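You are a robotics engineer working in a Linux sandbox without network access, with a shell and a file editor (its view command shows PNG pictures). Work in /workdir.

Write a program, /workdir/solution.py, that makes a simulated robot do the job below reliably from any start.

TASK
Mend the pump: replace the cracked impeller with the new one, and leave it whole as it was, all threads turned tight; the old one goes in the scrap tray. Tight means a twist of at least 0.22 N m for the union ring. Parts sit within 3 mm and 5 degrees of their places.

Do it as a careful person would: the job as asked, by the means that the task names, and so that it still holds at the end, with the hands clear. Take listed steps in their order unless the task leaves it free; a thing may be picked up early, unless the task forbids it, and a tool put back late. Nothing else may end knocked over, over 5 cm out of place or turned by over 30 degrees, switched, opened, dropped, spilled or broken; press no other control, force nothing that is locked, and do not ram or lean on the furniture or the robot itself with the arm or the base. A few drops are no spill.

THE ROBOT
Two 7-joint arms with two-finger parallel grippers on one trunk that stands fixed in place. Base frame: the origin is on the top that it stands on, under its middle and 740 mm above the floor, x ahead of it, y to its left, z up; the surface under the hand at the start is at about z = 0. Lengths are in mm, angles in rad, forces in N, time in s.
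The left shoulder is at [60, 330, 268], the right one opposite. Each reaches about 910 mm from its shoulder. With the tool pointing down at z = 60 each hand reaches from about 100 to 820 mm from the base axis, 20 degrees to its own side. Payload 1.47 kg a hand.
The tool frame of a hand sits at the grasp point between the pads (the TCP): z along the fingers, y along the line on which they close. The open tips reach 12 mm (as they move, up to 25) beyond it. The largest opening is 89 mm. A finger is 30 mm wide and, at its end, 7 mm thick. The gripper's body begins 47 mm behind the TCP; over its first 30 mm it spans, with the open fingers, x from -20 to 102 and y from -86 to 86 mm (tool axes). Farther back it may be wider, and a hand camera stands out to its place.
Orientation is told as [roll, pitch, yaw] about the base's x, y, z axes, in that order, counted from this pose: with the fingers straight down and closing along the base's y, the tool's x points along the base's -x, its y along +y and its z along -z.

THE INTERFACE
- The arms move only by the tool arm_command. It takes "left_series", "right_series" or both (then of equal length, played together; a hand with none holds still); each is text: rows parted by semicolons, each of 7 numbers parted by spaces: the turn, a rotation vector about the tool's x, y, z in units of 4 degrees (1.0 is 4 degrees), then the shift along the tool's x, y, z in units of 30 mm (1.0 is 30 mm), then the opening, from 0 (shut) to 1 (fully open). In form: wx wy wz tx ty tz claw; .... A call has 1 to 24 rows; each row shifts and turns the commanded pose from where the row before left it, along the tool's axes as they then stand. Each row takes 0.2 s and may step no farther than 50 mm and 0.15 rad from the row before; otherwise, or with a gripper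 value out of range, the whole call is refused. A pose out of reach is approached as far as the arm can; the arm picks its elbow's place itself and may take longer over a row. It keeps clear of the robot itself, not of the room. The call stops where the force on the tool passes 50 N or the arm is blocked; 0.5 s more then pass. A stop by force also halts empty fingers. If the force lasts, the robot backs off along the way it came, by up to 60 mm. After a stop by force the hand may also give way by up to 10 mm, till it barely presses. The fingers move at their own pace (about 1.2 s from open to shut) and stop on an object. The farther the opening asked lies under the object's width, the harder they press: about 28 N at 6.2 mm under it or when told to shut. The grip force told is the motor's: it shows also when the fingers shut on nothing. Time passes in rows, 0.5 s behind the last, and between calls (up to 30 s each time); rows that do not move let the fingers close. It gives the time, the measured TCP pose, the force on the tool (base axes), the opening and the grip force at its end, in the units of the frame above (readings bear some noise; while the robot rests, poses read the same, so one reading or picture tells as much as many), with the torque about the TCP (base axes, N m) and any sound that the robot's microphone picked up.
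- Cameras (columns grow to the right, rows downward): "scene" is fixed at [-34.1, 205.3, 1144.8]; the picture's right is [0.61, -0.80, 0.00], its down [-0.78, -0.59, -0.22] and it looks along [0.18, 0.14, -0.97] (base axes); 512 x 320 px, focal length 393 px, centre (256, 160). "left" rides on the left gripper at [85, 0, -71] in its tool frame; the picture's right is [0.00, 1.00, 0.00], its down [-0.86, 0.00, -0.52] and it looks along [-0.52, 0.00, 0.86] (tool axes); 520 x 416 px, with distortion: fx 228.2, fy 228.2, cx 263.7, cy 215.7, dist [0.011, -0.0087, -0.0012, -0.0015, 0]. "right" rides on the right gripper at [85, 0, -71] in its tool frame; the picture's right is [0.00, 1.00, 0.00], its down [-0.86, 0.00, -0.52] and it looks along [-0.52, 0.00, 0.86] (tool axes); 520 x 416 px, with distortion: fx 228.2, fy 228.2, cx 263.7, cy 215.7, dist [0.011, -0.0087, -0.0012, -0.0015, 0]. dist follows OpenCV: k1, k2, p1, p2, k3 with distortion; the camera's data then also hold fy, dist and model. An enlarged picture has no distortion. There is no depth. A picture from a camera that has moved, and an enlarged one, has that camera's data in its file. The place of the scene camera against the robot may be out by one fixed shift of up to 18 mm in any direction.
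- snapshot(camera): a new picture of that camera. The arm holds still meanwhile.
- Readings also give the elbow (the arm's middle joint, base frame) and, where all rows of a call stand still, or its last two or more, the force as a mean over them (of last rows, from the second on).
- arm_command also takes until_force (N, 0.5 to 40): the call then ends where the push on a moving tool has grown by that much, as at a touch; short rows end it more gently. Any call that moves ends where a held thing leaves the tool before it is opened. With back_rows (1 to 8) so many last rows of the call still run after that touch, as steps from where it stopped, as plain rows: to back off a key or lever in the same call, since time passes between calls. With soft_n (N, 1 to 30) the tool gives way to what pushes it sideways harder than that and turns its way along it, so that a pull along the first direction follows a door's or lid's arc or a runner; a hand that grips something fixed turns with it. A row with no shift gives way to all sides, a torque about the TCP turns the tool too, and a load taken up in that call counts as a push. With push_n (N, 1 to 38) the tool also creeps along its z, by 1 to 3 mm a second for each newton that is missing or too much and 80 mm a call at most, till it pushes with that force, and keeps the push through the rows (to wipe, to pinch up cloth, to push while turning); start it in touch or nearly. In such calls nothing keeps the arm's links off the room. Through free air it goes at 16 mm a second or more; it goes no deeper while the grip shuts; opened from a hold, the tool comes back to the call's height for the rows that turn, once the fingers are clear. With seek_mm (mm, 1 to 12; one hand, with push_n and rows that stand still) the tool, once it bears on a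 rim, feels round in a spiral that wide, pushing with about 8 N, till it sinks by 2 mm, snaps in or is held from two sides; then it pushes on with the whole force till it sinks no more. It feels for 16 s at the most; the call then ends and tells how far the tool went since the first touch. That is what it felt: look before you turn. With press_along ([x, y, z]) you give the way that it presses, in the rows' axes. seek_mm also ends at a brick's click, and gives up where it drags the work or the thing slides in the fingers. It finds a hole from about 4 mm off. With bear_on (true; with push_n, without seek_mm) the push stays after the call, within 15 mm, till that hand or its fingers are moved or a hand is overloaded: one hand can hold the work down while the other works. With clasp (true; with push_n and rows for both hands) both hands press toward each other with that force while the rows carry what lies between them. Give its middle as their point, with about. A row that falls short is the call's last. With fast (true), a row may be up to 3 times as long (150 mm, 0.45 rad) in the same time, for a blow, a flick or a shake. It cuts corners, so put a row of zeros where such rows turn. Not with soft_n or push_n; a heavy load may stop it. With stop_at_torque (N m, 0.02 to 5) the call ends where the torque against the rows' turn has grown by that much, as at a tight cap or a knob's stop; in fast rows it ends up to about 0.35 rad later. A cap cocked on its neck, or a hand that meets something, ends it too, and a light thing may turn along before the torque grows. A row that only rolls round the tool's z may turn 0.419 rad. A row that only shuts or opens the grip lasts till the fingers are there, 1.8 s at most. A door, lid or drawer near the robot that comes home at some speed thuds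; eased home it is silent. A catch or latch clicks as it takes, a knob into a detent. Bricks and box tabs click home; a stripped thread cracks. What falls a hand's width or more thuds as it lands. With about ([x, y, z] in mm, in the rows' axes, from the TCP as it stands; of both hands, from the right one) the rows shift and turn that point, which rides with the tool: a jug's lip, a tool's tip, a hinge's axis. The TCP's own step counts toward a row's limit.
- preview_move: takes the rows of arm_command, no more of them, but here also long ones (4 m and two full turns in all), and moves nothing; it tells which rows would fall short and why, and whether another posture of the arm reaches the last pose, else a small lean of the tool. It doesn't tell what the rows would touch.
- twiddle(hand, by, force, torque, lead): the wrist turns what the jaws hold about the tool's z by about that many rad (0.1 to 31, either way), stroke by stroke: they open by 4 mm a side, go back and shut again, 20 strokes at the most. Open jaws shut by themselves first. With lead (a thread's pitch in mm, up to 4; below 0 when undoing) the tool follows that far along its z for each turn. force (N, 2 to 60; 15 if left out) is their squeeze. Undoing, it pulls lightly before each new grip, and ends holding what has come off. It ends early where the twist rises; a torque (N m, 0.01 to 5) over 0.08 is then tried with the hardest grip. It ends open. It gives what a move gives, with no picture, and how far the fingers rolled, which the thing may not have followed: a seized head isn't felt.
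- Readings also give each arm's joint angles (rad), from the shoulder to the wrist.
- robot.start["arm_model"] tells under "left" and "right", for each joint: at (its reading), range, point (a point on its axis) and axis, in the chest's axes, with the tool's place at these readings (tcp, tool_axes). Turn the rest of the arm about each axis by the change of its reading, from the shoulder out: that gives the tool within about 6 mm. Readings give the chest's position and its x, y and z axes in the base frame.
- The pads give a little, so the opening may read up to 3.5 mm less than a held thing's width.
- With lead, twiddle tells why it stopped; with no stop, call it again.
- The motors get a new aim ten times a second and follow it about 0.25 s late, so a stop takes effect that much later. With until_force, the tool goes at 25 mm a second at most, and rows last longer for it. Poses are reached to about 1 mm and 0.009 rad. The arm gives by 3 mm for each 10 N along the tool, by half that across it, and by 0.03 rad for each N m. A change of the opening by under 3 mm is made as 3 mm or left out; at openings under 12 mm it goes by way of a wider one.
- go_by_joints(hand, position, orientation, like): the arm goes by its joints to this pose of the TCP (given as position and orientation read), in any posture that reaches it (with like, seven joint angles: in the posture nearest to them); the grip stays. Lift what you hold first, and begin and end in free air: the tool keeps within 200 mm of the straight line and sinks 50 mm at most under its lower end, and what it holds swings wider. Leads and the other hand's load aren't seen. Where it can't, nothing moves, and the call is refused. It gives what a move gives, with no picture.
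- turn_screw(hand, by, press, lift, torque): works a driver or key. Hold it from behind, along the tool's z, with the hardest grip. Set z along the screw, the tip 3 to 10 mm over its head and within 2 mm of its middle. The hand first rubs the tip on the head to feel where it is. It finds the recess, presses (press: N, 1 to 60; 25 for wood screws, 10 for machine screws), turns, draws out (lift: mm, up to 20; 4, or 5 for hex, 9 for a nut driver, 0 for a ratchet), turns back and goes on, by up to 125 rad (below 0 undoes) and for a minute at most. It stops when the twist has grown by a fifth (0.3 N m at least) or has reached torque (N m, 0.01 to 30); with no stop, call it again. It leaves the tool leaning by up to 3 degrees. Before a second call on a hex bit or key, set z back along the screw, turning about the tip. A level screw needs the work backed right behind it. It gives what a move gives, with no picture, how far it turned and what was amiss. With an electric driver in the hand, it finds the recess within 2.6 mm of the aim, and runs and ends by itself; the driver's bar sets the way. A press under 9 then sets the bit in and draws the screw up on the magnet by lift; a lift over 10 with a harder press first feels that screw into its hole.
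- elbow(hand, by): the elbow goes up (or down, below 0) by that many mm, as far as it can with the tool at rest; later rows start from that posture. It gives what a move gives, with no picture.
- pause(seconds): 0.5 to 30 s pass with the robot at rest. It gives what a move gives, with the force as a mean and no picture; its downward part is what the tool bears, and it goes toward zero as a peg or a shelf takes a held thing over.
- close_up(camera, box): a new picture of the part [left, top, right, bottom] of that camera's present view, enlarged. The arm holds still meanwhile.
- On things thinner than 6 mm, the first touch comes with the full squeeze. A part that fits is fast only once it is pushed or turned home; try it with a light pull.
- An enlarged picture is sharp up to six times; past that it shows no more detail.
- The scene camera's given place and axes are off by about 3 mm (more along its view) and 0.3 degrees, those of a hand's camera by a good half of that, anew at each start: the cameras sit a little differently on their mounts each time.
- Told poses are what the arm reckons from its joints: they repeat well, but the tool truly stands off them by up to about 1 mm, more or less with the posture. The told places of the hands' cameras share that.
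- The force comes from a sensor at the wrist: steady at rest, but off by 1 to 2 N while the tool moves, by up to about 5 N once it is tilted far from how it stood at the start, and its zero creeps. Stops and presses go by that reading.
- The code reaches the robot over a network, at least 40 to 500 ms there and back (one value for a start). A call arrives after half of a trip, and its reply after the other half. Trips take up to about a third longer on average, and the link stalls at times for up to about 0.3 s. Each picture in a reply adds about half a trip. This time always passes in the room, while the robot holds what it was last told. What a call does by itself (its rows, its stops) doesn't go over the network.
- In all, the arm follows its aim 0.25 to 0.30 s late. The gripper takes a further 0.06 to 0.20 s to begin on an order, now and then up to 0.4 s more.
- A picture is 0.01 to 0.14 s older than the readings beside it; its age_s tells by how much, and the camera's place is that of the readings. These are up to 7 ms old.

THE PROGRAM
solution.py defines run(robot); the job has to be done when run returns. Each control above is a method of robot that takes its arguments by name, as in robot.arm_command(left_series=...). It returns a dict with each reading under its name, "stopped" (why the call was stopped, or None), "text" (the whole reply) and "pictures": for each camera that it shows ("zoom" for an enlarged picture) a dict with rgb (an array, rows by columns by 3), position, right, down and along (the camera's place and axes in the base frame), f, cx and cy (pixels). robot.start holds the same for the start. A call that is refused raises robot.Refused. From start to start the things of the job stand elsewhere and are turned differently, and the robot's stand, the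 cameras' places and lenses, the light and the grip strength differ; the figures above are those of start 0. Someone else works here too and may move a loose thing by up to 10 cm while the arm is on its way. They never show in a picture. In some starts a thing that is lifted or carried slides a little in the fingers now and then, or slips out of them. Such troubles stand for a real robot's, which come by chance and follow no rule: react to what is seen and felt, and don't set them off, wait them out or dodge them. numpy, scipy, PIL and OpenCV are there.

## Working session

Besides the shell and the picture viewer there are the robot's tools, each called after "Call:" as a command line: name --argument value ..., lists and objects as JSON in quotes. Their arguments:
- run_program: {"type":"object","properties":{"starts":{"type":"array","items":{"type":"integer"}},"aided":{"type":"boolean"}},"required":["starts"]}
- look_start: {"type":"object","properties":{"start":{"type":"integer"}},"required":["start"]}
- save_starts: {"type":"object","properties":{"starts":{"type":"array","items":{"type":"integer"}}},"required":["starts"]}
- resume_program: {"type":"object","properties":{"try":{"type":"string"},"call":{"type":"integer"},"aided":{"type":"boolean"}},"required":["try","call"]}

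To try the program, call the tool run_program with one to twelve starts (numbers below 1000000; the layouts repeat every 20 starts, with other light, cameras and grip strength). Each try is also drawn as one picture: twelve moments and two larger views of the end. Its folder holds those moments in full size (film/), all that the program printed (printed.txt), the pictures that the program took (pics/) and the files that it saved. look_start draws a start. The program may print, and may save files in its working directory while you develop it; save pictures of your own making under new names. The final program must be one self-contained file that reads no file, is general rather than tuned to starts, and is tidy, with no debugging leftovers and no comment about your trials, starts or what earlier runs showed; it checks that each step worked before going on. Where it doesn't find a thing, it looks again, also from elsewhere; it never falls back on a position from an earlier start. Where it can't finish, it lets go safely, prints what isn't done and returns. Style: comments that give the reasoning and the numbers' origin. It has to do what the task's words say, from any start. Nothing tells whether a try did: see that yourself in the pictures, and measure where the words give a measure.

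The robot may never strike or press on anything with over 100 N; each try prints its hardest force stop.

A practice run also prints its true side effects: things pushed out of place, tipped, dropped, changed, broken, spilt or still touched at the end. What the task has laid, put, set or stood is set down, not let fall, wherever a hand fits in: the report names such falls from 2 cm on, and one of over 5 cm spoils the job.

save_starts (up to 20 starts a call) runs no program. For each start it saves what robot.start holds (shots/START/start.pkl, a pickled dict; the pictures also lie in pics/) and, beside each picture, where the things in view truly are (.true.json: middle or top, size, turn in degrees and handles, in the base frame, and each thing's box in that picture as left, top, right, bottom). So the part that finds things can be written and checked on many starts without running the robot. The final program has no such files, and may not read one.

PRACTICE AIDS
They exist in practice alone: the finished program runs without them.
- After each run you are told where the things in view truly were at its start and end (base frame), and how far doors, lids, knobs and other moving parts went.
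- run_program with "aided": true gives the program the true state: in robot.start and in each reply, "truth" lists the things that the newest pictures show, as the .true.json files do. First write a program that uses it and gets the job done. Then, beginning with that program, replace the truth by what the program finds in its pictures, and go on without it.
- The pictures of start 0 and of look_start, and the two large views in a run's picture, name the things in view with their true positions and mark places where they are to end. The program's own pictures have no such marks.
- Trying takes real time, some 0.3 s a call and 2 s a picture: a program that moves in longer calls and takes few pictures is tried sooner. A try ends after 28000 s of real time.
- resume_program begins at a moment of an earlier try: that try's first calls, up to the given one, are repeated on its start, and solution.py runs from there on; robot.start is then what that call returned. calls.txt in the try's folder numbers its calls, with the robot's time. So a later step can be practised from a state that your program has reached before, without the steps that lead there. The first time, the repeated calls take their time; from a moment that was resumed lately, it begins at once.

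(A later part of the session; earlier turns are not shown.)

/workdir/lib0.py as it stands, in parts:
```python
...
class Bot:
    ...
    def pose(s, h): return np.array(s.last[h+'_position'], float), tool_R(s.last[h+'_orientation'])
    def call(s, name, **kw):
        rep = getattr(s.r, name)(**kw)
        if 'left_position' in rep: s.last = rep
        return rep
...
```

```bash
cd /workdir; cat > kin0.py <<'E'
import numpy as np, pickle, cv2
from lib0 import *
def rot(axis, a):
    x,y,z=axis; K=np.array([[0,-z,y],[z,0,-x],[-y,x,0]]); return np.eye(3)+math.sin(a)*K+(1-math.cos(a))*K@K
class Chain:
    def __init__(s, start, h):
        m=start['arm_model'][h]; c=np.array(start['chest position']); A=np.array(start['chest axes']).T
        s.q0=np.array(m['at']); s.lim=np.array(m['range'])
        s.pt=np.array(m['point'])@A.T+c; s.ax=np.array(m['axis'])@A.T; s.ax/=np.linalg.norm(s.ax,axis=1)[:,None]
        s.tcp=A@np.array(m['tcp'])+c; s.R=A@np.array(m['tool_axes']).T
    def fk(s,q):
        R=np.eye(3); t=np.zeros(3); P=[];Ax=[]
        for i in range(7):
            p=R@s.pt[i]+t; a=R@s.ax[i]; P.append(p); Ax.append(a)
            D=rot(a,q[i]-s.q0[i]); R=D@R; t=D@(t-p)+p
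        return np.array(P),np.array(Ax),R@s.tcp+t,R@s.R
if __name__=='__main__':
    np.set_printoptions(precision=2,suppress=True,linewidth=150)
    d=pickle.load(open('shots/0/start.pkl','rb'))
    for h in ('left','right'):
        c=Chain(d,h); P,A,t,R=c.fk(np.zeros(7)); print(h); print(np.hstack([P,A])); print(t,R)
    for s in range(20):
        d=pickle.load(open(f'shots/{s}/start.pkl','rb'))
        print(s, np.array(d['left_joint angles']), d['left_elbow'], np.array(d['right_joint angles']), d['right_elbow'])
E
python3 kin0.py
python3 - <<'E'
import cv2,numpy as np,pickle
ims=[]
for s,box in ((12,(0,0,300,200)),(3,(230,0,512,190)),(17,(240,30,512,210)),(5,(250,145,512,320))):
    d=pickle.load(open(f'/workdir/shots/{s}/start.pkl','rb')); im=d['pictures']['scene']['rgb'][:,:,::-1]
    c=im[box[1]:box[3],box[0]:box[2]]; c=cv2.resize(c,None,fx=2.5,fy=2.5,interpolation=cv2.INTER_CUBIC)
    o=np.zeros((500,750,3),np.uint8); o[:c.shape[0],:c.shape[1]]=c; ims.append(o)
cv2.imwrite('/workdir/pics/a.png',np.vstack([np.hstack(ims[:2]),np.hstack(ims[2:])]))
E
```

```text
left
[[  59.9   329.7   268.2     0.      0.     -1.  ]
 [  59.9   329.7   268.2    -0.      1.      0.  ]
 [  59.97  329.69  561.21   -0.     -0.     -1.  ]
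 [ 112.44  329.71  561.26   -0.      1.      0.  ]
 [  34.99  329.67  903.78   -0.      0.     -1.  ]
 [  34.99  329.67  903.78   -0.      1.      0.  ]
 [ -40.97  329.61 1000.74   -0.      0.     -1.  ]]
[ -40.95  329.59 1150.54] [[-1.  0.  0.]
 [-0. -1. -0.]
 [ 0. -0.  1.]]
right
[[  59.9  -330.3   268.2     0.      0.      1.  ]
 [  59.9  -330.3   268.2     0.      1.      0.  ]
 [  59.87 -330.32  561.19    0.      0.      1.  ]
 [ 112.37 -330.27  561.19    0.      1.     -0.  ]
 [  34.83 -330.24  903.71   -0.      0.      1.  ]
 [  34.83 -330.24  903.71   -0.      1.     -0.  ]
 [ -41.19 -330.22 1000.68    0.      0.      1.  ]]
[ -41.15 -330.17 1150.48] [[-1. -0.  0.]
 [ 0. -1.  0.]
 [ 0.  0.  1.]]
0 [-0.99 -0.49  0.36  1.85  0.17  1.76  2.51] [23.0, 240.2, 549.0] [ 0.83  0.14  0.06  1.47 -0.01  1.53 -2.25] [121.1, -258.0, 549.9]
1 [ 0.73  0.05  0.11  1.73 -0.01  1.36 -2.29] [106.0, 280.9, 558.0] [-0.94 -0.68  0.3   2.1   0.19  1.69  2.46] [-13.0, -204.0, 528.0]
2 [-0.8  -0.52  0.25  2.05  0.12  1.6   2.56] [-2.0, 248.1, 546.9] [ 0.76  0.05  0.07  1.6  -0.    1.49 -2.3 ] [106.0, -279.8, 557.9]
3 [-0.92 -0.41  0.27  2.11  0.11  1.43  2.45] [28.0, 265.2, 556.9] [ 0.86 -0.1   0.07  1.66  0.01  1.58 -2.2 ] [72.1, -308.9, 564.9]
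4 [-0.74 -0.27  0.24  1.78  0.06  1.62  2.63] [48.0, 301.9, 564.1] [ 0.86 -0.09  0.09  1.67  0.01  1.56 -2.19] [74.1, -307.1, 564.1]
5 [-0.68 -0.41  0.07  1.91  0.03  1.65  2.53] [8.1, 284.1, 557.2] [ 0.72  0.01  0.07  1.56 -0.    1.57 -2.35] [98.9, -291.0, 561.0]
6 [ 0.75  0.06  0.1   1.72 -0.01  1.36 -2.29] [108.0, 278.1, 557.1] [-1.03 -0.55  0.43  1.94  0.22  1.7   2.51] [21.1, -223.0, 543.1]
7 [-1.02 -0.61  0.55  2.12  0.3   1.56  2.58] [14.9, 205.2, 533.9] [ 0.78  0.06  0.07  1.64 -0.01  1.44 -2.29] [108.1, -278.0, 557.1]
8 [-0.72 -0.72  0.25  2.13  0.17  1.71  2.63] [-46.9, 218.0, 522.1] [ 0.9  -0.05  0.08  1.69  0.01  1.5  -2.16] [81.1, -296.9, 562.8]
9 [ 1.46 -0.96 -0.72  1.94 -0.62  1.95 -2.41] [68.9, 549.1, 469.0] [ 0.7  -0.01  0.09  1.62  0.    1.53 -2.35] [95.0, -294.9, 562.1]
10 [-0.84 -0.71  0.4   2.22  0.26  1.59  2.61] [-28.0, 201.0, 520.9] [ 0.73  0.05  0.1   1.54 -0.01  1.56 -2.32] [106.0, -282.2, 558.0]
11 [-0.85 -0.7   0.31  2.19  0.2   1.63  2.55] [-28.1, 205.9, 523.9] [ 0.69  0.05  0.12  1.4  -0.01  1.69 -2.34] [107.9, -282.8, 557.9]
12 [-1.11 -0.36  0.54  1.98  0.18  1.49  2.52] [57.0, 261.9, 558.0] [ 0.82 -0.07  0.1   1.51  0.01  1.7  -2.21] [76.9, -303.1, 564.0]
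13 [ 0.56  0.    0.2   1.44  0.    1.7  -2.38] [98.1, 293.9, 561.0] [-1.53 -0.3   0.93  1.63  0.24  1.69  2.54] [99.9, -271.0, 557.0]
14 [-0.65 -0.68  0.28  2.23  0.17  1.58  2.71] [-47.0, 230.0, 527.0] [ 0.88 -0.06  0.07  1.58  0.01  1.62 -2.19] [79.1, -301.0, 564.1]
15 [ 0.77 -0.07  0.18  1.66  0.01  1.55 -2.19] [75.1, 303.0, 564.0] [-1.   -0.49  0.36  2.14  0.17  1.47  2.45] [24.2, -240.0, 548.9]
16 [-1.11 -0.39  0.52  1.91  0.19  1.58  2.52] [52.9, 256.0, 556.0] [ 0.85 -0.07  0.09  1.6   0.01  1.61 -2.2 ] [75.9, -304.0, 564.1]
17 [-0.52 -0.3   0.19  1.96  0.06  1.48  2.8 ] [33.1, 303.1, 562.9] [ 0.68 -0.03  0.09  1.55  0.    1.62 -2.38] [92.0, -299.0, 562.0]
18 [ 1.16 -0.77 -0.42  1.98 -0.3   1.88 -2.38] [12.8, 493.9, 512.1] [ 0.49  0.05  0.14  1.66 -0.01  1.43 -2.51] [115.9, -291.9, 558.0]
19 [-0.87 -0.61  0.32  1.97  0.18  1.75  2.57] [-10.0, 223.0, 536.8] [ 0.87 -0.08  0.08  1.68  0.01  1.55 -2.19] [75.1, -306.1, 564.0]
```

View /workdir/pics/a.png

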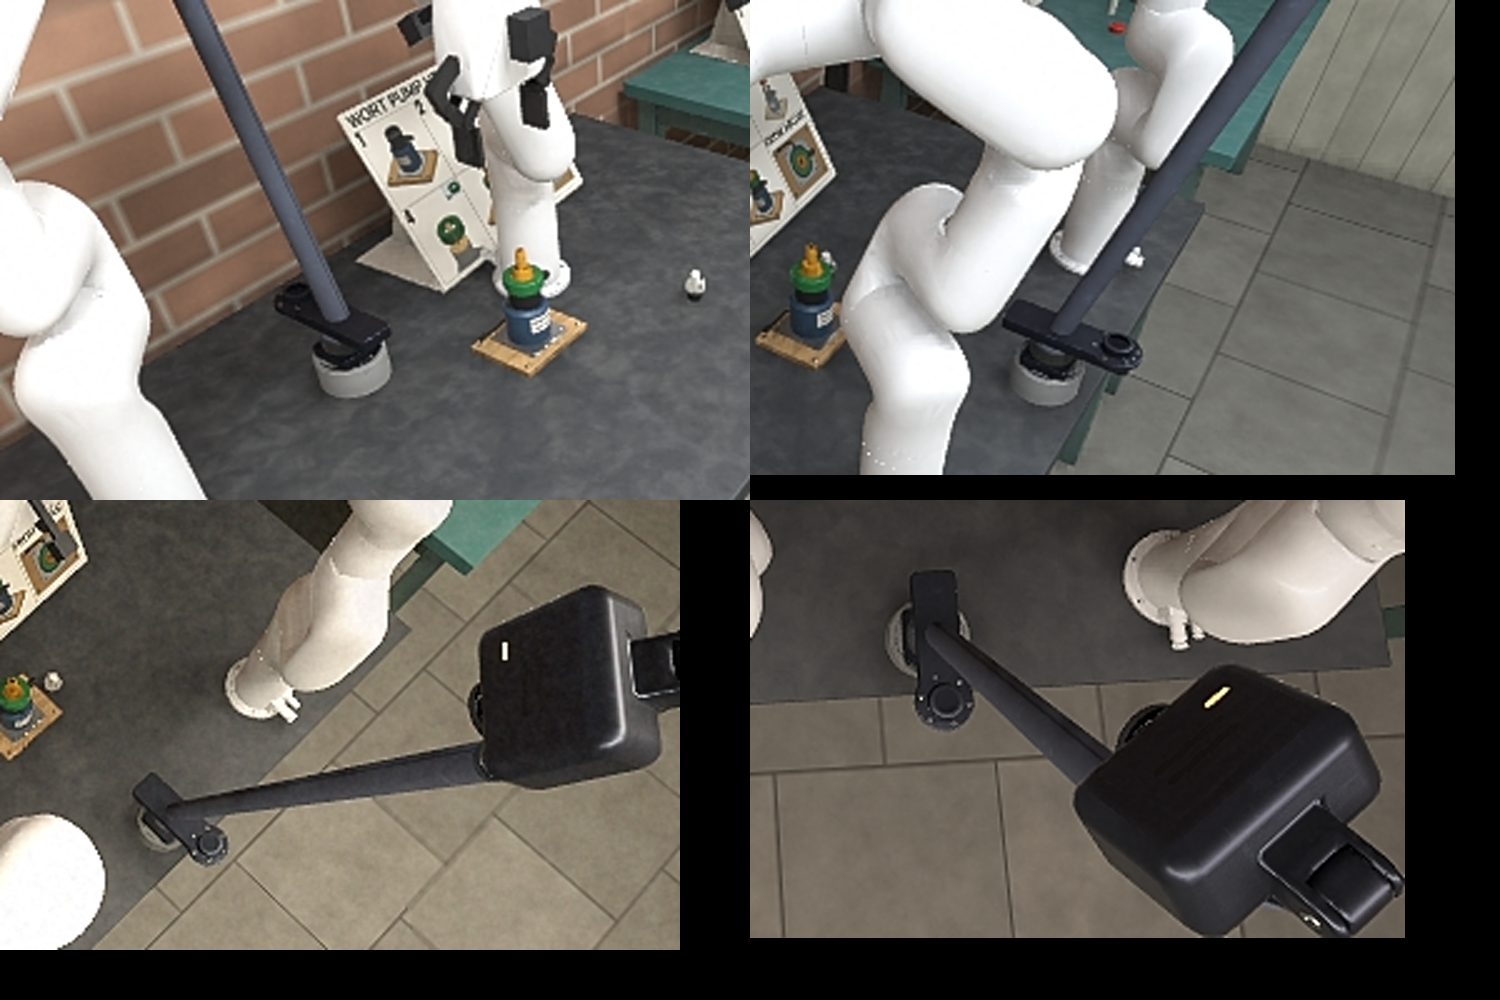

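```bash
cd /workdir; python3 - <<'E'
import numpy as np,pickle
np.set_printoptions(precision=2,suppress=True)
obs={17:((311.2,154.8),(434,134.8)),5:((324,197),(390,255)),12:((134,126),(78.8,0)),3:((356,132),(450,0))}
def ray(p,u): 
    d=p['along']+p['right']*(u[0]-p['cx'])/p['f']+p['down']*(u[1]-p['cy'])/p['f']; return d/np.linalg.norm(d)
def tri(o):
    A=np.zeros((3,3));b=np.zeros(3)
    for s,u in o.items():
        p=pickle.load(open(f'shots/{s}/start.pkl','rb'))['pictures']['scene']; d=ray(p,u); M=np.eye(3)-np.outer(d,d); A+=M; b+=M@p['position']
    return np.linalg.solve(A,b)
print('foot',tri({s:o[0] for s,o in obs.items()}))
N=[];D=[]
for s,o in obs.items():
    p=pickle.load(open(f'shots/{s}/start.pkl','rb'))['pictures']['scene']; n=np.cross(ray(p,o[0]),ray(p,o[1])); n/=np.linalg.norm(n); N.append(n); D.append(n@p['position'])
N=np.array(N);D=np.array(D)
for z in (100,300,600,900): print(z,np.linalg.lstsq(N[:,:2],D-N[:,2]*z,rcond=None)[0])
print('plate front',tri({17:(240+143/2.5,30+280/2.5),5:(250+185/2.5,145+72/2.5),12:(383/2.5,328/2.5),3:(230+262/2.5,305/2.5)}))
print('plate back',tri({17:(240+210/2.5,30+345/2.5),5:(250+195/2.5,145+200/2.5),12:(297/2.5,293/2.5),3:(230+368/2.5,345/2.5)}))
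print('box',tri({17:(240+570/2.5,30+180/2.5),5:(250+480/2.5,145+290/2.5),14:(338,140),18:(380,180)}))
E
```

```text
foot [-0.54  0.16 99.97]
100 [-3.34 -5.23]
300 [-53.7   -1.03]
600 [-129.25    5.27]
900 [-204.79   11.57]
plate front [ 77.12   2.99 107.83]
plate back [-77.09   1.02 107.16]
box [-125.91   28.73  817.02]
```

```bash
cd /workdir; cat lib0.py > solution.py; cat >> solution.py <<'E'
import re
def rowsof(p,R,way):
    out=[]
    for p1,rv in way:
        out.append(list(np.degrees(rv)/4)+list(R.T@(np.array(p1)-p)/30)+[0.8]); p=np.array(p1,float); R=R@Rot.from_rotvec(rv).as_matrix()
    return '; '.join(' '.join('%.5f'%v for v in r) for r in out)
def run(robot):
    b = Bot(robot)
    T={t['name']:t for t in robot.start['truth']}
    pump=np.array(T['union ring']['centre'][:2]) ; print(pump)
    base={'left':np.array([60,330.]),'right':np.array([60,-330.])}
    side={'left':1,'right':-1}
    def park(h,a):
        a=a*side[h]; p=base[h]+320*np.array([np.cos(a),np.sin(a)])
        yaw=a+np.pi
        try: b.call('go_by_joints',hand=h,position=[p[0],p[1],380],orientation=[0,0,(yaw+np.pi)%(2*np.pi)-np.pi], like=[-a*side[h],-0.5,0,2.1,0,1.5,0]); print('park',h,b.last[h+'_joint angles'],b.last[h+'_position'], b.last['stopped'])
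        except robot.Refused as e: print('park refused',e)
    for h,o in (('left','right'),('right','left')):
        park(o,1.2 if o=='left' else 0.3); park(h,-0.3)
        for name,xy,z in (('pump',pump,126),('imp',T['new impeller']['centre'][:2],59)):
            xy=np.array(xy); d=xy-base[h]; a=math.atan2(d[1],d[0]); print(h,name,'r',round(np.linalg.norm(d)))
            for rel in range(-150,151,50):
                p,R=b.pose(h); d0=p[:2]-base[h]; a0=math.atan2(d0[1],d0[0])
                r=max(np.linalg.norm(d),330); am=(a+a0)/2
                way=[([*(base[h]+r*np.array([np.cos(am),np.sin(am)])),240],[0,0,-(a-a0)/2-np.radians(rel)]),([*(base[h]+r*np.array([np.cos(a),np.sin(a)])),240],[0,0,-(a-a0)/2]),([*xy,239],[0,0,0]),([*xy,z],[0,0,0])]
                t=robot.preview_move(**{h+'_series':rowsof(p,R,way)})['text']
                print('   ',rel,t.replace('hand would fall short','').replace('the arm would meet','meet').replace('posture reaches the last pose','posture')[:170])
E
```

```text
(no output)
```

Call:
run_program --starts '[8,12]' --aided true

```text
start 8: the program ran to its end; ended at 19 s after 32 calls; force stops 0; side effects: none; picture: runs/010_start8/film.png
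truly, at the start (base frame, mm): new impeller middle [138.0, 224.0, 24.0], turned -130.0 degrees; pump cover middle [10.0, 150.0, 133.0], turned 90.0 degrees; union ring middle [10.0, 150.0, 111.0], turned 90.0 degrees; scrap top [295.0, -310.0, 4.0], turned 89.0 degrees
truly, at the end (base frame, mm): new impeller middle [138.0, 224.0, 24.0], turned -130.0 degrees; pump cover middle [10.0, 150.0, 133.0], turned 90.0 degrees; union ring middle [10.0, 150.0, 111.0], turned 90.0 degrees; scrap top [295.0, -310.0, 4.0], turned 89.0 degrees; scrap tray middle [295.0, -310.0, 12.0], turned 89.0 degrees
t does with the tool turned by [-0.035, 0.262, 0.0] rad about th
park left [-1.161, -0.517, -0.028, 2.086, -0.014, 1.571, 0.017] [175.7, 628.1, 379.6] None
park right [0.291, -0.515, 0.007, 2.086, 0.003, 1.571, -0.007] [365.5, -234.9, 379.8] None
right pump r 483
    -150 right : row 2, 3, 4 (row 2: meet the other arm; short by 97.0 mm and 0.209 rad; another posture of the arm reaches the last pose)
    -100 right : row 2, 3, 4 (row 2: meet the other arm; short by 99.0 mm and 0.209 rad; another posture of the arm reaches the last pose)
    -50 right : row 2, 3, 4 (row 2: meet the other arm; short by 86.0 mm and 0.192 rad; another posture of the arm reaches the last pose)
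    0 right : row 2, 3, 4 (row 2: meet the other arm; short by 139.0 mm and 0.297 rad; another posture of the arm reaches the last pose)
    50 right : row 2, 3, 4 (row 2: meet the other arm; short by 178.0 mm and 0.384 rad; another posture of the arm reaches the last pose)
    100 right : row 2, 3, 4 (row 2: meet the other arm; short by 120.0 mm and 0.244 rad; another posture of the arm reaches the last pose)
    150 right : row 2, 3, 4 (row 2: meet the other arm; short by 86.0 mm and 0.192 rad; another posture of the arm reaches the last pose)
right imp r 559
    -150 right : row 2, 3, 4 (row 2: meet the other arm; short by 74.0 mm and 0.14 rad; no clear posture from here; it does with the tool turned by [0.105, 0.244, 0.0] rad about t
    -100 right : row 2, 3, 4 (row 2: meet the other arm; short by 77.0 mm and 0.14 rad; no clear posture from here; it does with the tool turned by [0.244, -0.087, 0.0] rad about 
    -50 right : row 2, 3, 4 (row 2: meet the other arm; short by 93.0 mm and 0.157 rad; no clear posture from here; it does with the tool turned by [0.436, 0.279, 0.0] rad about 
    0 right : row 2, 3, 4 (row 2: meet the other arm; short by 83.0 mm and 0.157 rad; no clear posture from here; it does with the tool turned by [0.035, 0.262, 0.0] rad about 
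    50 right : row 2, 3, 4 (row 2: meet the other arm; short by 120.0 mm and 0.209 rad; no clear posture from here; it does with the tool turned by [0.384, 0.349, 0.0] rad about
    100 right : row 2, 3, 4 (row 2: meet the other arm; short by 111.0 mm and 0.192 rad; no clear posture from here; it does with the tool turned by [0.175, 0.192, 0.0] rad about
    150 right : row 2, 3, 4 (row 2: meet the other arm; short by 107.0 mm and 0.192 rad; no clear posture from here; it does with the tool turned by [0.157, 0.209, 0.0] rad about

start 12: the program ran to its end; ended at 24 s after 32 calls; force stops 0; side effects: none; picture: runs/010_start12/film.png
truly, at the start (base frame, mm): new impeller middle [313.0, 430.0, 24.0], turned -3.0 degrees; pump cover middle [160.0, 200.0, 133.0], turned 90.0 degrees; union ring middle [160.0, 200.0, 111.0], turned 90.0 degrees; scrap top [445.0, -260.0, 4.0], turned 89.0 degrees
truly, at the end (base frame, mm): new impeller middle [313.0, 430.0, 24.0], turned -3.0 degrees; pump cover middle [160.0, 200.0, 133.0], turned 90.0 degrees; union ring middle [160.0, 200.0, 111.0], turned 90.0 degrees; scrap top [445.0, -260.0, 4.0], turned 89.0 degrees; scrap tray middle [445.0, -260.0, 12.0], turned 89.0 degrees
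ch
    -100 every row is in reach
    -50 every row is in reach
    0 every row is in reach
    50 every row is in reach
    100 every row is in reach
    150 every row is in reach
park left [-1.159, -0.518, -0.031, 2.087, -0.012, 1.569, 0.012] [175.6, 628.2, 380.0] None
park right [0.29, -0.511, 0.009, 2.082, 0.003, 1.574, -0.003] [365.8, -235.0, 380.2] None
right pump r 539
    -150 right : row 2, 3, 4 (row 2: meet the other arm; short by 41.0 mm and 0.07 rad; no clear posture from here; it does with the tool turned by [0.122, 0.244, 0.0] rad about t
    -100 right : row 2, 3, 4 (row 2: meet the other arm; short by 39.0 mm and 0.07 rad; no clear posture from here; it does with the tool turned by [0.244, -0.087, 0.0] rad about 
    -50 right : row 2, 3, 4 (row 2: meet the other arm; short by 66.0 mm and 0.122 rad; no clear posture from here; it does with the tool turned by [0.227, 0.122, 0.0] rad about 
    0 right : row 2, 3, 4 (row 2: meet the other arm; short by 47.0 mm and 0.087 rad; no clear posture from here; it does with the tool turned by [0.052, 0.262, 0.0] rad about 
    50 right : row 2, 3, 4 (row 2: meet the other arm; short by 92.0 mm and 0.175 rad; no clear posture from here; it does with the tool turned by [0.524, -0.052, 0.0] rad about
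    100 right : row 2, 3, 4 (row 2: meet the other arm; short by 72.0 mm and 0.14 rad; no clear posture from here; it does with the tool turned by [0.0, 0.262, 0.0] rad about the
    150 right : row 2, 3, 4 (row 2: meet the other arm; short by 72.0 mm and 0.14 rad; no clear posture from here; it does with the tool turned by [-0.017, 0.262, 0.0] rad about 
right imp r 801
    -150 right : row 1, 2, 3, 4 (row 1: the arm is stretched; short by 137.0 mm and 0.524 rad; no clear posture from here)
    -100 right : row 1, 2, 3, 4 (row 1: the arm is stretched; short by 138.0 mm and 0.314 rad; no clear posture from here)
    -50 right : row 1, 2, 3, 4 (row 1: the arm is stretched; short by 138.0 mm and 0.105 rad; no clear posture from here)
    0 right : row 1, 2, 3, 4 (row 1: the arm is stretched; short by 138.0 mm and 0.122 rad; no clear posture from here)
    50 right : row 1, 2, 3, 4 (row 1: the arm is stretched; short by 138.0 mm and 0.332 rad; no clear posture from here)
    100 right : row 1, 2, 3, 4 (row 1: the arm is stretched; short by 137.0 mm and 0.541 rad; no clear posture from here)
    150 right : row 1, 2, 3, 4 (row 1: the arm is stretched; short by 138.0 mm and 0.768 rad; no clear posture from here)
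```

```bash
cd /workdir; head -19 runs/010_start8/printed.txt | cut -c1-150; head -12 runs/010_start12/printed.txt | cut -c1-150
```

```text
[ 10. 150.]
park right [-0.267, -0.518, -0.026, 2.089, -0.01, 1.567, 0.009] [365.4, -425.2, 379.4] None
park left [0.283, -0.515, 0.012, 2.086, 0.003, 1.571, -0.003] [365.2, 235.4, 379.8] None
left pump r 187
    -150 left : row 2, 3, 4 (row 2: meet the robot's body; short by 70.0 mm and 0.209 rad; another posture of the arm reaches the last pose)
    -100 left : row 2, 3, 4 (row 2: meet the robot's body; short by 36.0 mm and 0.105 rad; another posture of the arm reaches the last pose)
    -50 left : row 2, 3, 4 (row 2: meet the robot's body; short by 57.0 mm and 0.175 rad; another posture of the arm reaches the last pose)
    0 left : row 2, 3, 4 (row 2: meet the robot's body; short by 67.0 mm and 0.209 rad; another posture of the arm reaches the last pose)
    50 left : row 2, 3, 4 (row 2: meet the robot's body; short by 61.0 mm and 0.175 rad; another posture of the arm reaches the last pose)
    100 left : row 2, 3, 4 (row 2: meet the robot's body; short by 45.0 mm and 0.14 rad; another posture of the arm reaches the last pose)
    150 left : row 2, 3, 4 (row 2: meet the robot's body; short by 31.0 mm and 0.105 rad; another posture of the arm reaches the last pose)
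left imp r 132
    -150 left : row 4 (row 4: meet the robot's body; short by 180.0 mm and 0.0 rad; no clear posture from here; it does with the tool turned by [0.209
    -100 left : row 3, 4 (row 3: meet the robot's body; short by 14.0 mm and 0.0 rad; no clear posture from here; it does with the tool turned by [0.4
    -50 left : row 4 (row 4: joint 2, 4 at its end (1 is at the shoulder); short by 50.0 mm and 0.0 rad; another posture of the arm reaches the last p
    0 left : row 4 (row 4: joint 2, 4 at its end (1 is at the shoulder); short by 50.0 mm and 0.0 rad; another posture of the arm reaches the last pos
    50 left : row 4 (row 4: joint 2, 4 at its end (1 is at the shoulder); short by 50.0 mm and 0.0 rad; another posture of the arm reaches the last po
    100 left : row 3, 4 (row 3: meet the robot's body; short by 23.0 mm and 0.0 rad; no clear posture from here; it does with the tool turned by [0.36
    150 left : row 3, 4 (row 3: meet the robot's body; short by 13.0 mm and 0.0 rad; no clear posture from here; it does with the tool turned by [-0.0
[160. 200.]
park right [-0.269, -0.511, -0.023, 2.08, -0.01, 1.576, 0.014] [365.2, -424.5, 380.2] None
park left [0.284, -0.517, 0.012, 2.086, 0.003, 1.569, -0.005] [365.8, 235.2, 379.7] None
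left pump r 164
    -150 every row is in reach
    -100 every row is in reach
    -50 every row is in reach
    0 every row is in reach
    50 every row is in reach
    100 every row is in reach
    150 every row is in reach
left imp r 272
```

View /workdir/runs/010_start12/film.png

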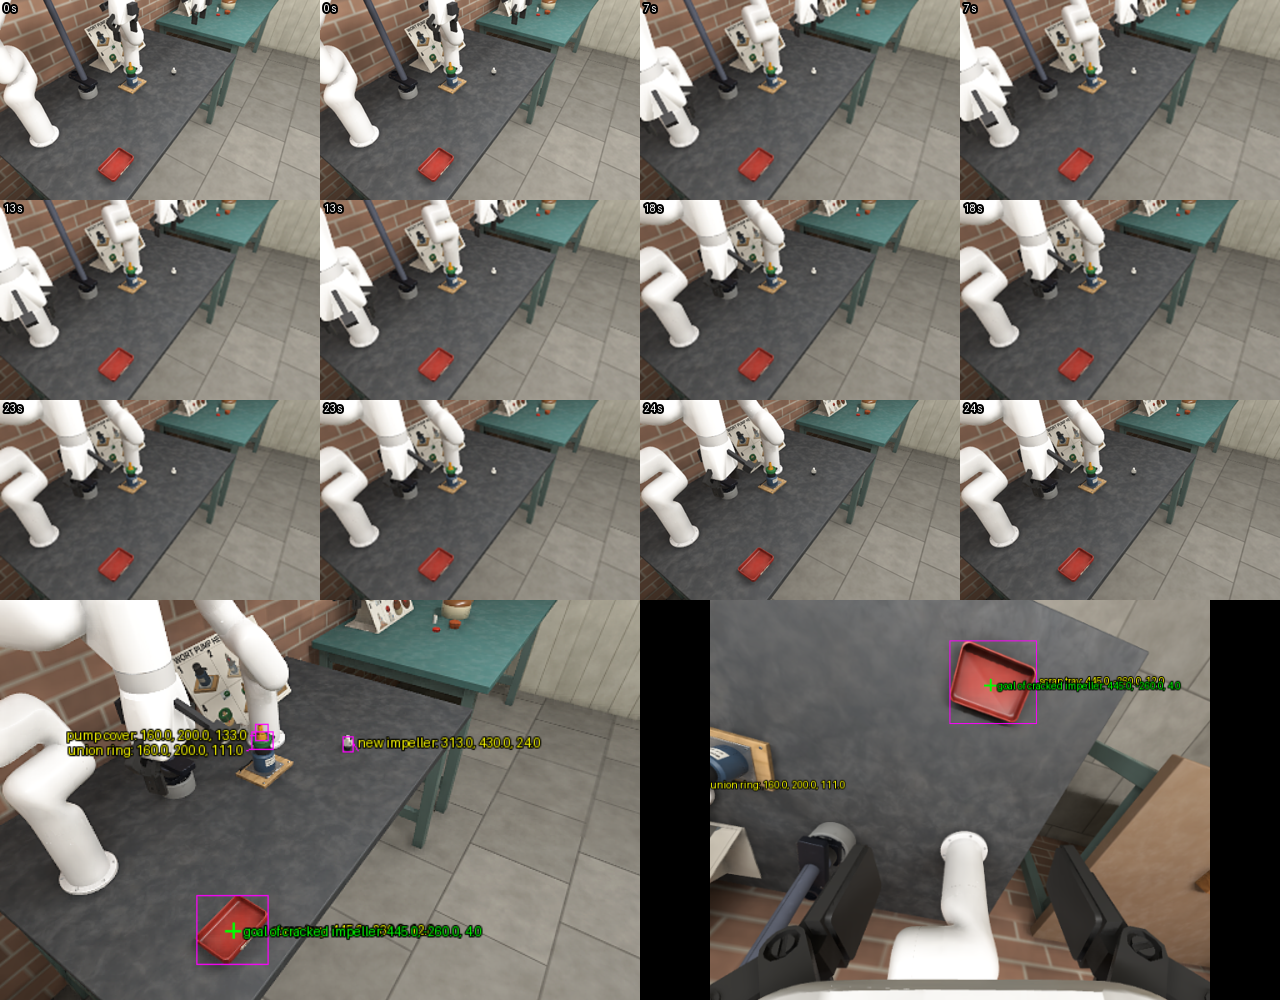

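```bash
cd /workdir; cat > kin1.py <<'E'
import numpy as np, pickle, cv2
def rz(a):
    a=np.asarray(a,float); c,s,o,l=np.cos(a),np.sin(a),np.zeros_like(a),np.ones_like(a)
    return np.stack([c,-s,o,s,c,o,o,o,l],-1).reshape(a.shape+(3,3))
def ry(a):
    a=np.asarray(a,float); c,s,o,l=np.cos(a),np.sin(a),np.zeros_like(a),np.ones_like(a)
    return np.stack([c,o,s,o,l,o,-s,o,c],-1).reshape(a.shape+(3,3))
UP=np.array([52.5,0,293.]); FO=np.array([-77.5,0,342.5]); WR=np.array([-76,0,246.8])
BALLS=[ # link, x,y,z, r
 (0,0,0,-230,62),(0,0,0,-170,52),(0,0,0,-110,52),(0,-70,0,-230,30),
 (1,0,0,-55,55),(1,0,0,0,58),
 (2,0,70,0,58),(2,0,62,60,52),(2,0,30,120,52),(2,0,0,180,50),
 (3,20,0,240,50),(3,52,0,293,50),
 (4,0,68,0,50),(4,-35,60,50,46),(4,-65,30,105,46),(4,-77,0,160,45),
 (5,0,0,-130,42),(5,0,-35,-80,36),(5,0,-62,-35,36),(5,0,-55,0,42),
 (6,0,0,0,44),(6,-76,0,-10,46),(6,-76,0,40,45),(6,-76,0,90,42),
]
def frames(h,q):
    q=np.array(q,float)*([-1,1,-1,1,-1,1,-1] if h=='left' else 1)
    S=np.array([60,330 if h=='left' else -330,268.])
    R1=rz(q[0]);R2=R1@ry(q[1]);R3=R2@rz(q[2]);R4=R3@ry(q[3]);R5=R4@rz(q[4]);R6=R5@ry(q[5]);R7=R6@rz(q[6]+np.pi)
    E=S+R3@UP;W=E+R4@FO;T=W+R6@WR
    return [np.eye(3),R1,R2,R3,R4,R5,R6,R7],[S,S,S,S,E,W,W,T]
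if __name__=='__main__':
    ims=[]
    for s in (3,7,9,13,16,18):
        d=pickle.load(open(f'shots/{s}/start.pkl','rb')); p=d['pictures']['scene']; im=cv2.resize(p['rgb'][:,:,::-1],None,fx=1.5,fy=1.5)
        def circ(P,r,col):
            v=P-p['position']; z=v@p['along']
            if z>50: cv2.circle(im,(int(1.5*(p['cx']+p['f']*(v@p['right'])/z)),int(1.5*(p['cy']+p['f']*(v@p['down'])/z))),int(1.5*p['f']*r/z),col,1)
        for h in ('left','right'):
            R,O=frames(h,d[h+'_joint angles']); print(np.round(O[7]-d[h+'_position'],1),np.round(R[7],2).diagonal())
            for l,x,y,z,r in BALLS: circ(O[l]+R[l]@[x,y,z],r,[(0,0,255),(0,160,0),(255,0,0),(0,200,200),(255,0,255),(255,200,0),(0,100,255)][l])
        for z in range(100,800,60): circ(np.array([-(z-100)*0.24,0,z]),20,(0,255,255))
        ims.append(im)
    cv2.imwrite('pics/a.png',np.vstack([np.hstack(ims[i:i+2]) for i in (0,2,4)]))
E
python3 kin1.py | head -4
```

```text
[ 0.2  0.  -0.3] [-1.  1. -1.]
[-0.1 -0.3  0.6] [-1.  1. -1.]
[ 0.4 -0.5  0. ] [-1.  1. -1.]
[-0.1 -0.6 -0.2] [-1.  1. -1.]
```

View /workdir/pics/a.png

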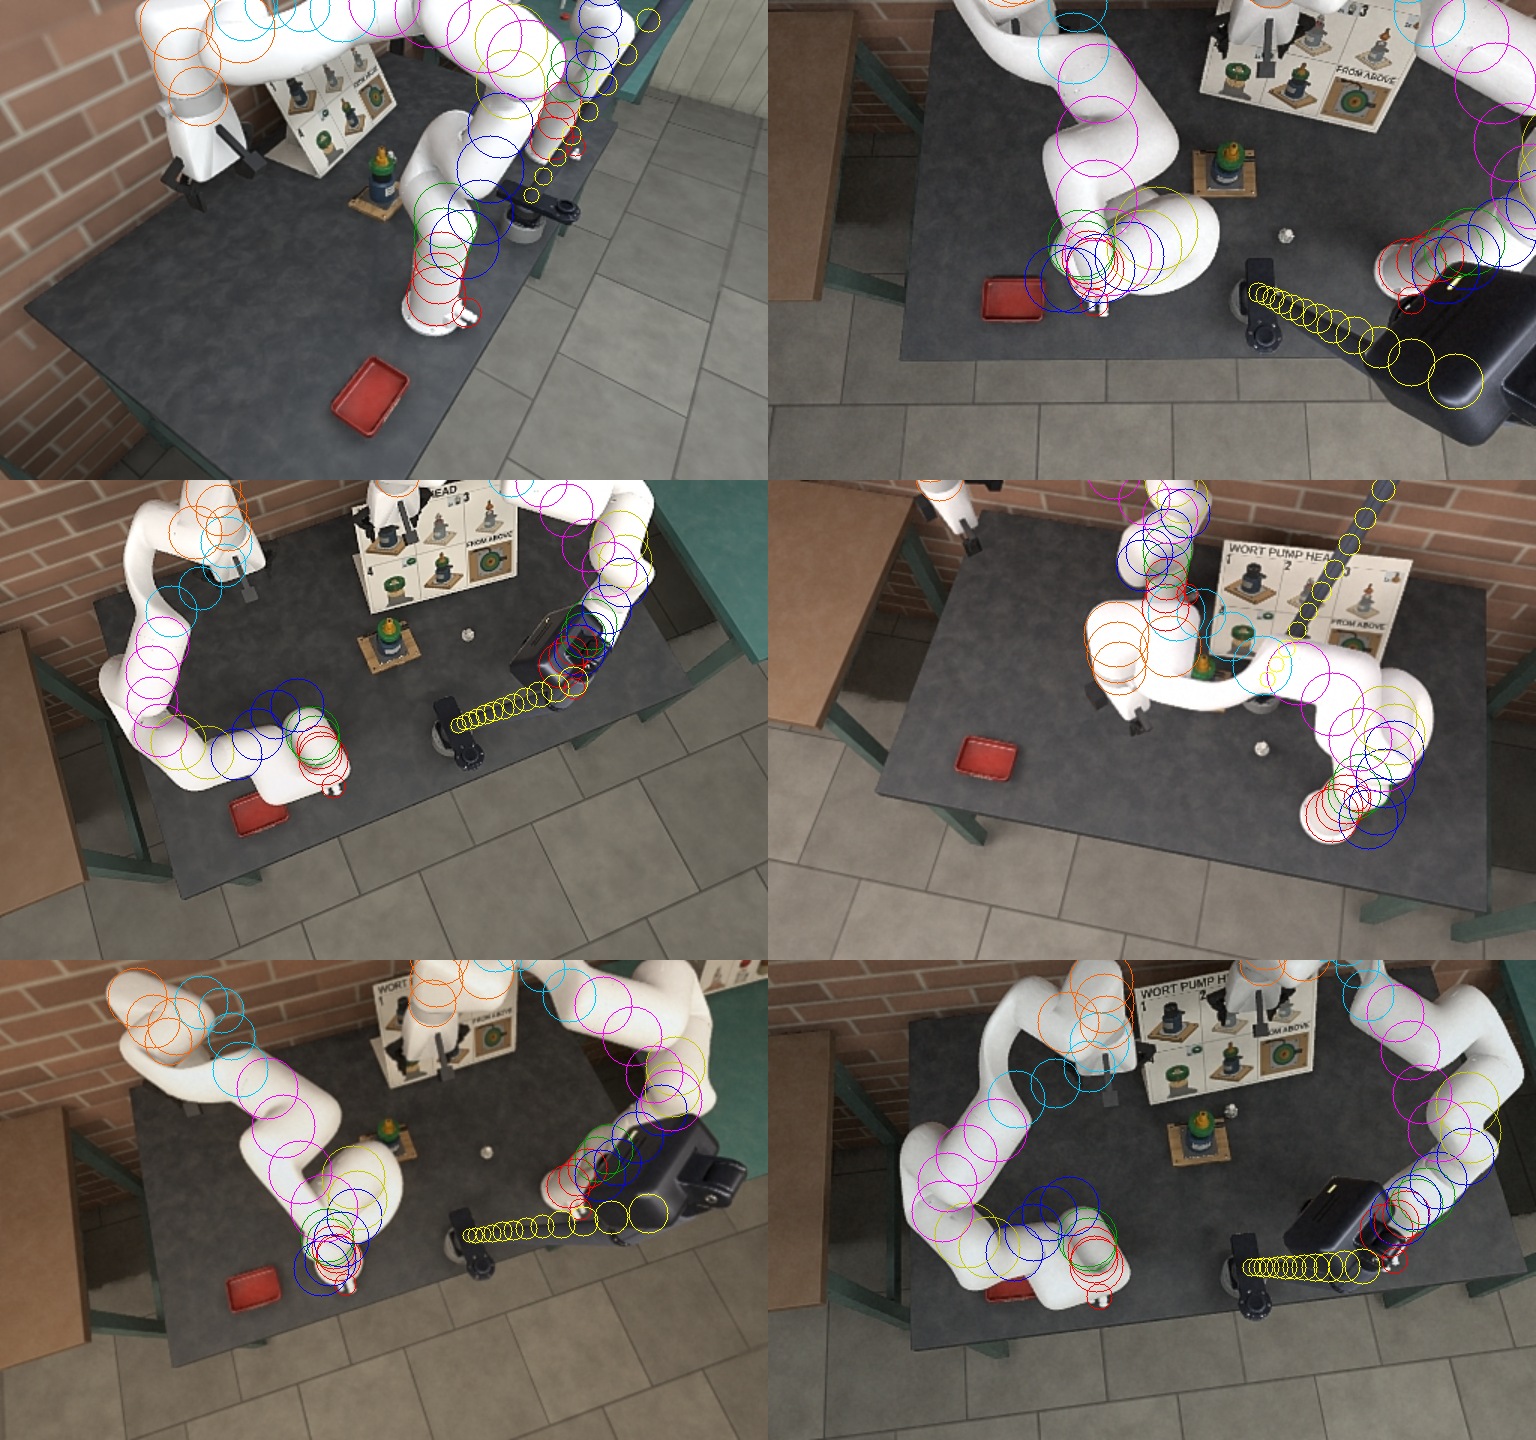

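```bash
cd /workdir; python3 - <<'E'
import re
s=open('kin1.py').read()
s=s[:s.index('BALLS=')]+'''BALLS=[ # link, x,y,z, r
 (0,0,0,-245,64),(0,0,0,-180,52),(0,0,0,-120,52),(0,-75,0,-230,32),
 (1,0,0,-60,54),(1,0,-5,0,58),
 (2,0,72,0,58),(2,0,66,60,56),(2,0,40,120,58),(2,0,0,175,54),
 (3,20,0,240,56),(3,52,0,293,52),
 (4,0,68,0,52),(4,-35,66,50,50),(4,-65,36,105,52),(4,-77,0,150,48),
 (5,0,0,-135,44),(5,0,-45,-90,36),(5,0,-70,-45,34),(5,0,-60,0,40),
 (6,0,0,0,46),(6,-76,0,-10,46),(6,-76,0,40,45),(6,-76,0,90,42),
 (7,0,0,-110,42),(7,0,25,-75,34),(7,0,-25,-75,34),(7,0,55,-40,24),(7,0,-55,-40,24),(7,0,48,-5,18),(7,0,-48,-5,18),(7,55,0,-95,18),(7,88,0,-72,22),
]
'''+s[s.index('def frames'):]
s=s.replace("circ(O[l]+R[l]@[x,y,z]","circ(O[l]+R[l]@[x,-y if h=='left' else y,z]").replace("(0,100,255)]","(0,100,255),(0,255,0)]").replace("(3,7,9,13,16,18)","(1,3,15,18)").replace("(0,2,4)","(0,2)")
open('kin1.py','w').write(s)
E
python3 kin1.py | head -0
```

```text
Exception ignored on flushing sys.stdout:
BrokenPipeError: [Errno 32] Broken pipe
```

```bash
cd /workdir; python3 kin1.py >/dev/null
```

```text
(no output)
```

View /workdir/pics/a.png

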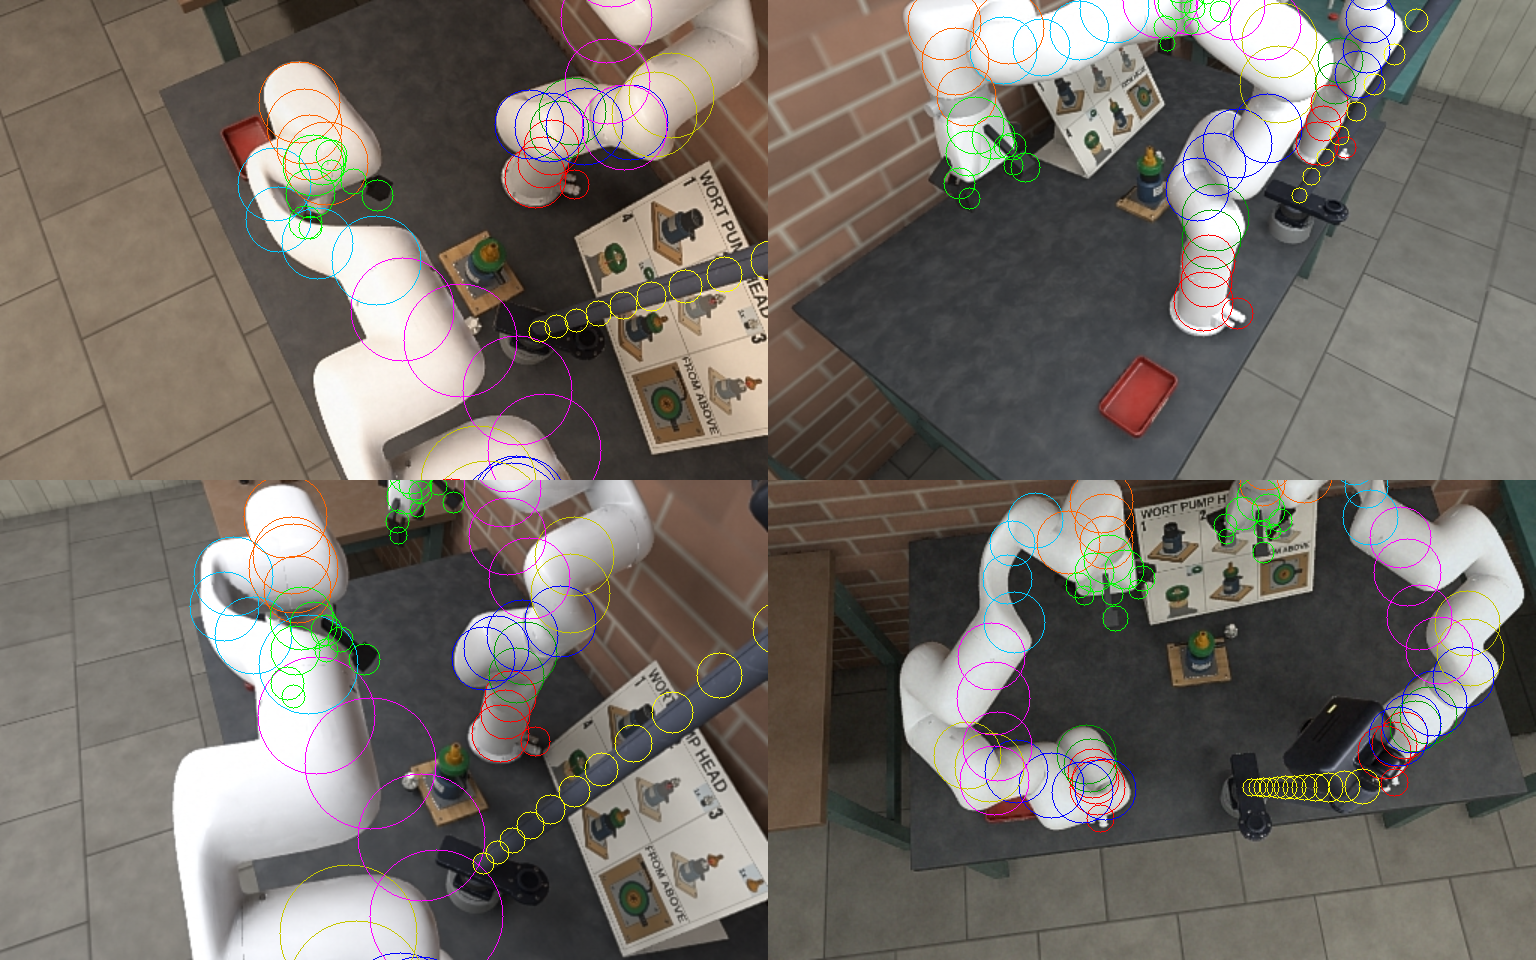

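```bash
cd /workdir; cat lib0.py > solution.py; cat >> solution.py <<'E'
import pickle
def run(robot):
    b = Bot(robot); views=[(c,p,robot.start) for c,p in robot.start['pictures'].items()]
    truth={t['name']:t for t in robot.start['truth']}
    sg={h:-np.sign(robot.start[h+'_joint angles'][6])*(-1 if h=='left' else 1) for h in ('left','right')}
    for k in range(3):
        rep=b.call('arm_command',**{h+'_series':'; '.join(['0 0 %.4f 0 0 0 1'%(sg[h]*22.5/4)]*4) for h in sg})
        for h in sg:
            r=b.call('snapshot',camera=h); views.append((h,r['pictures'][h],rep)); truth.update({t['name']:t for t in r['truth']})
    print(rep['time'],rep['stopped'],rep['left_joint angles'][6],rep['right_joint angles'][6], list(r.keys())[:4])
    pickle.dump(dict(views=[(c,p,{k:v for k,v in r.items() if k!='pictures'}) for c,p,r in views],truth=truth),open('survey.pkl','wb'))
E
```

```text
(no output)
```

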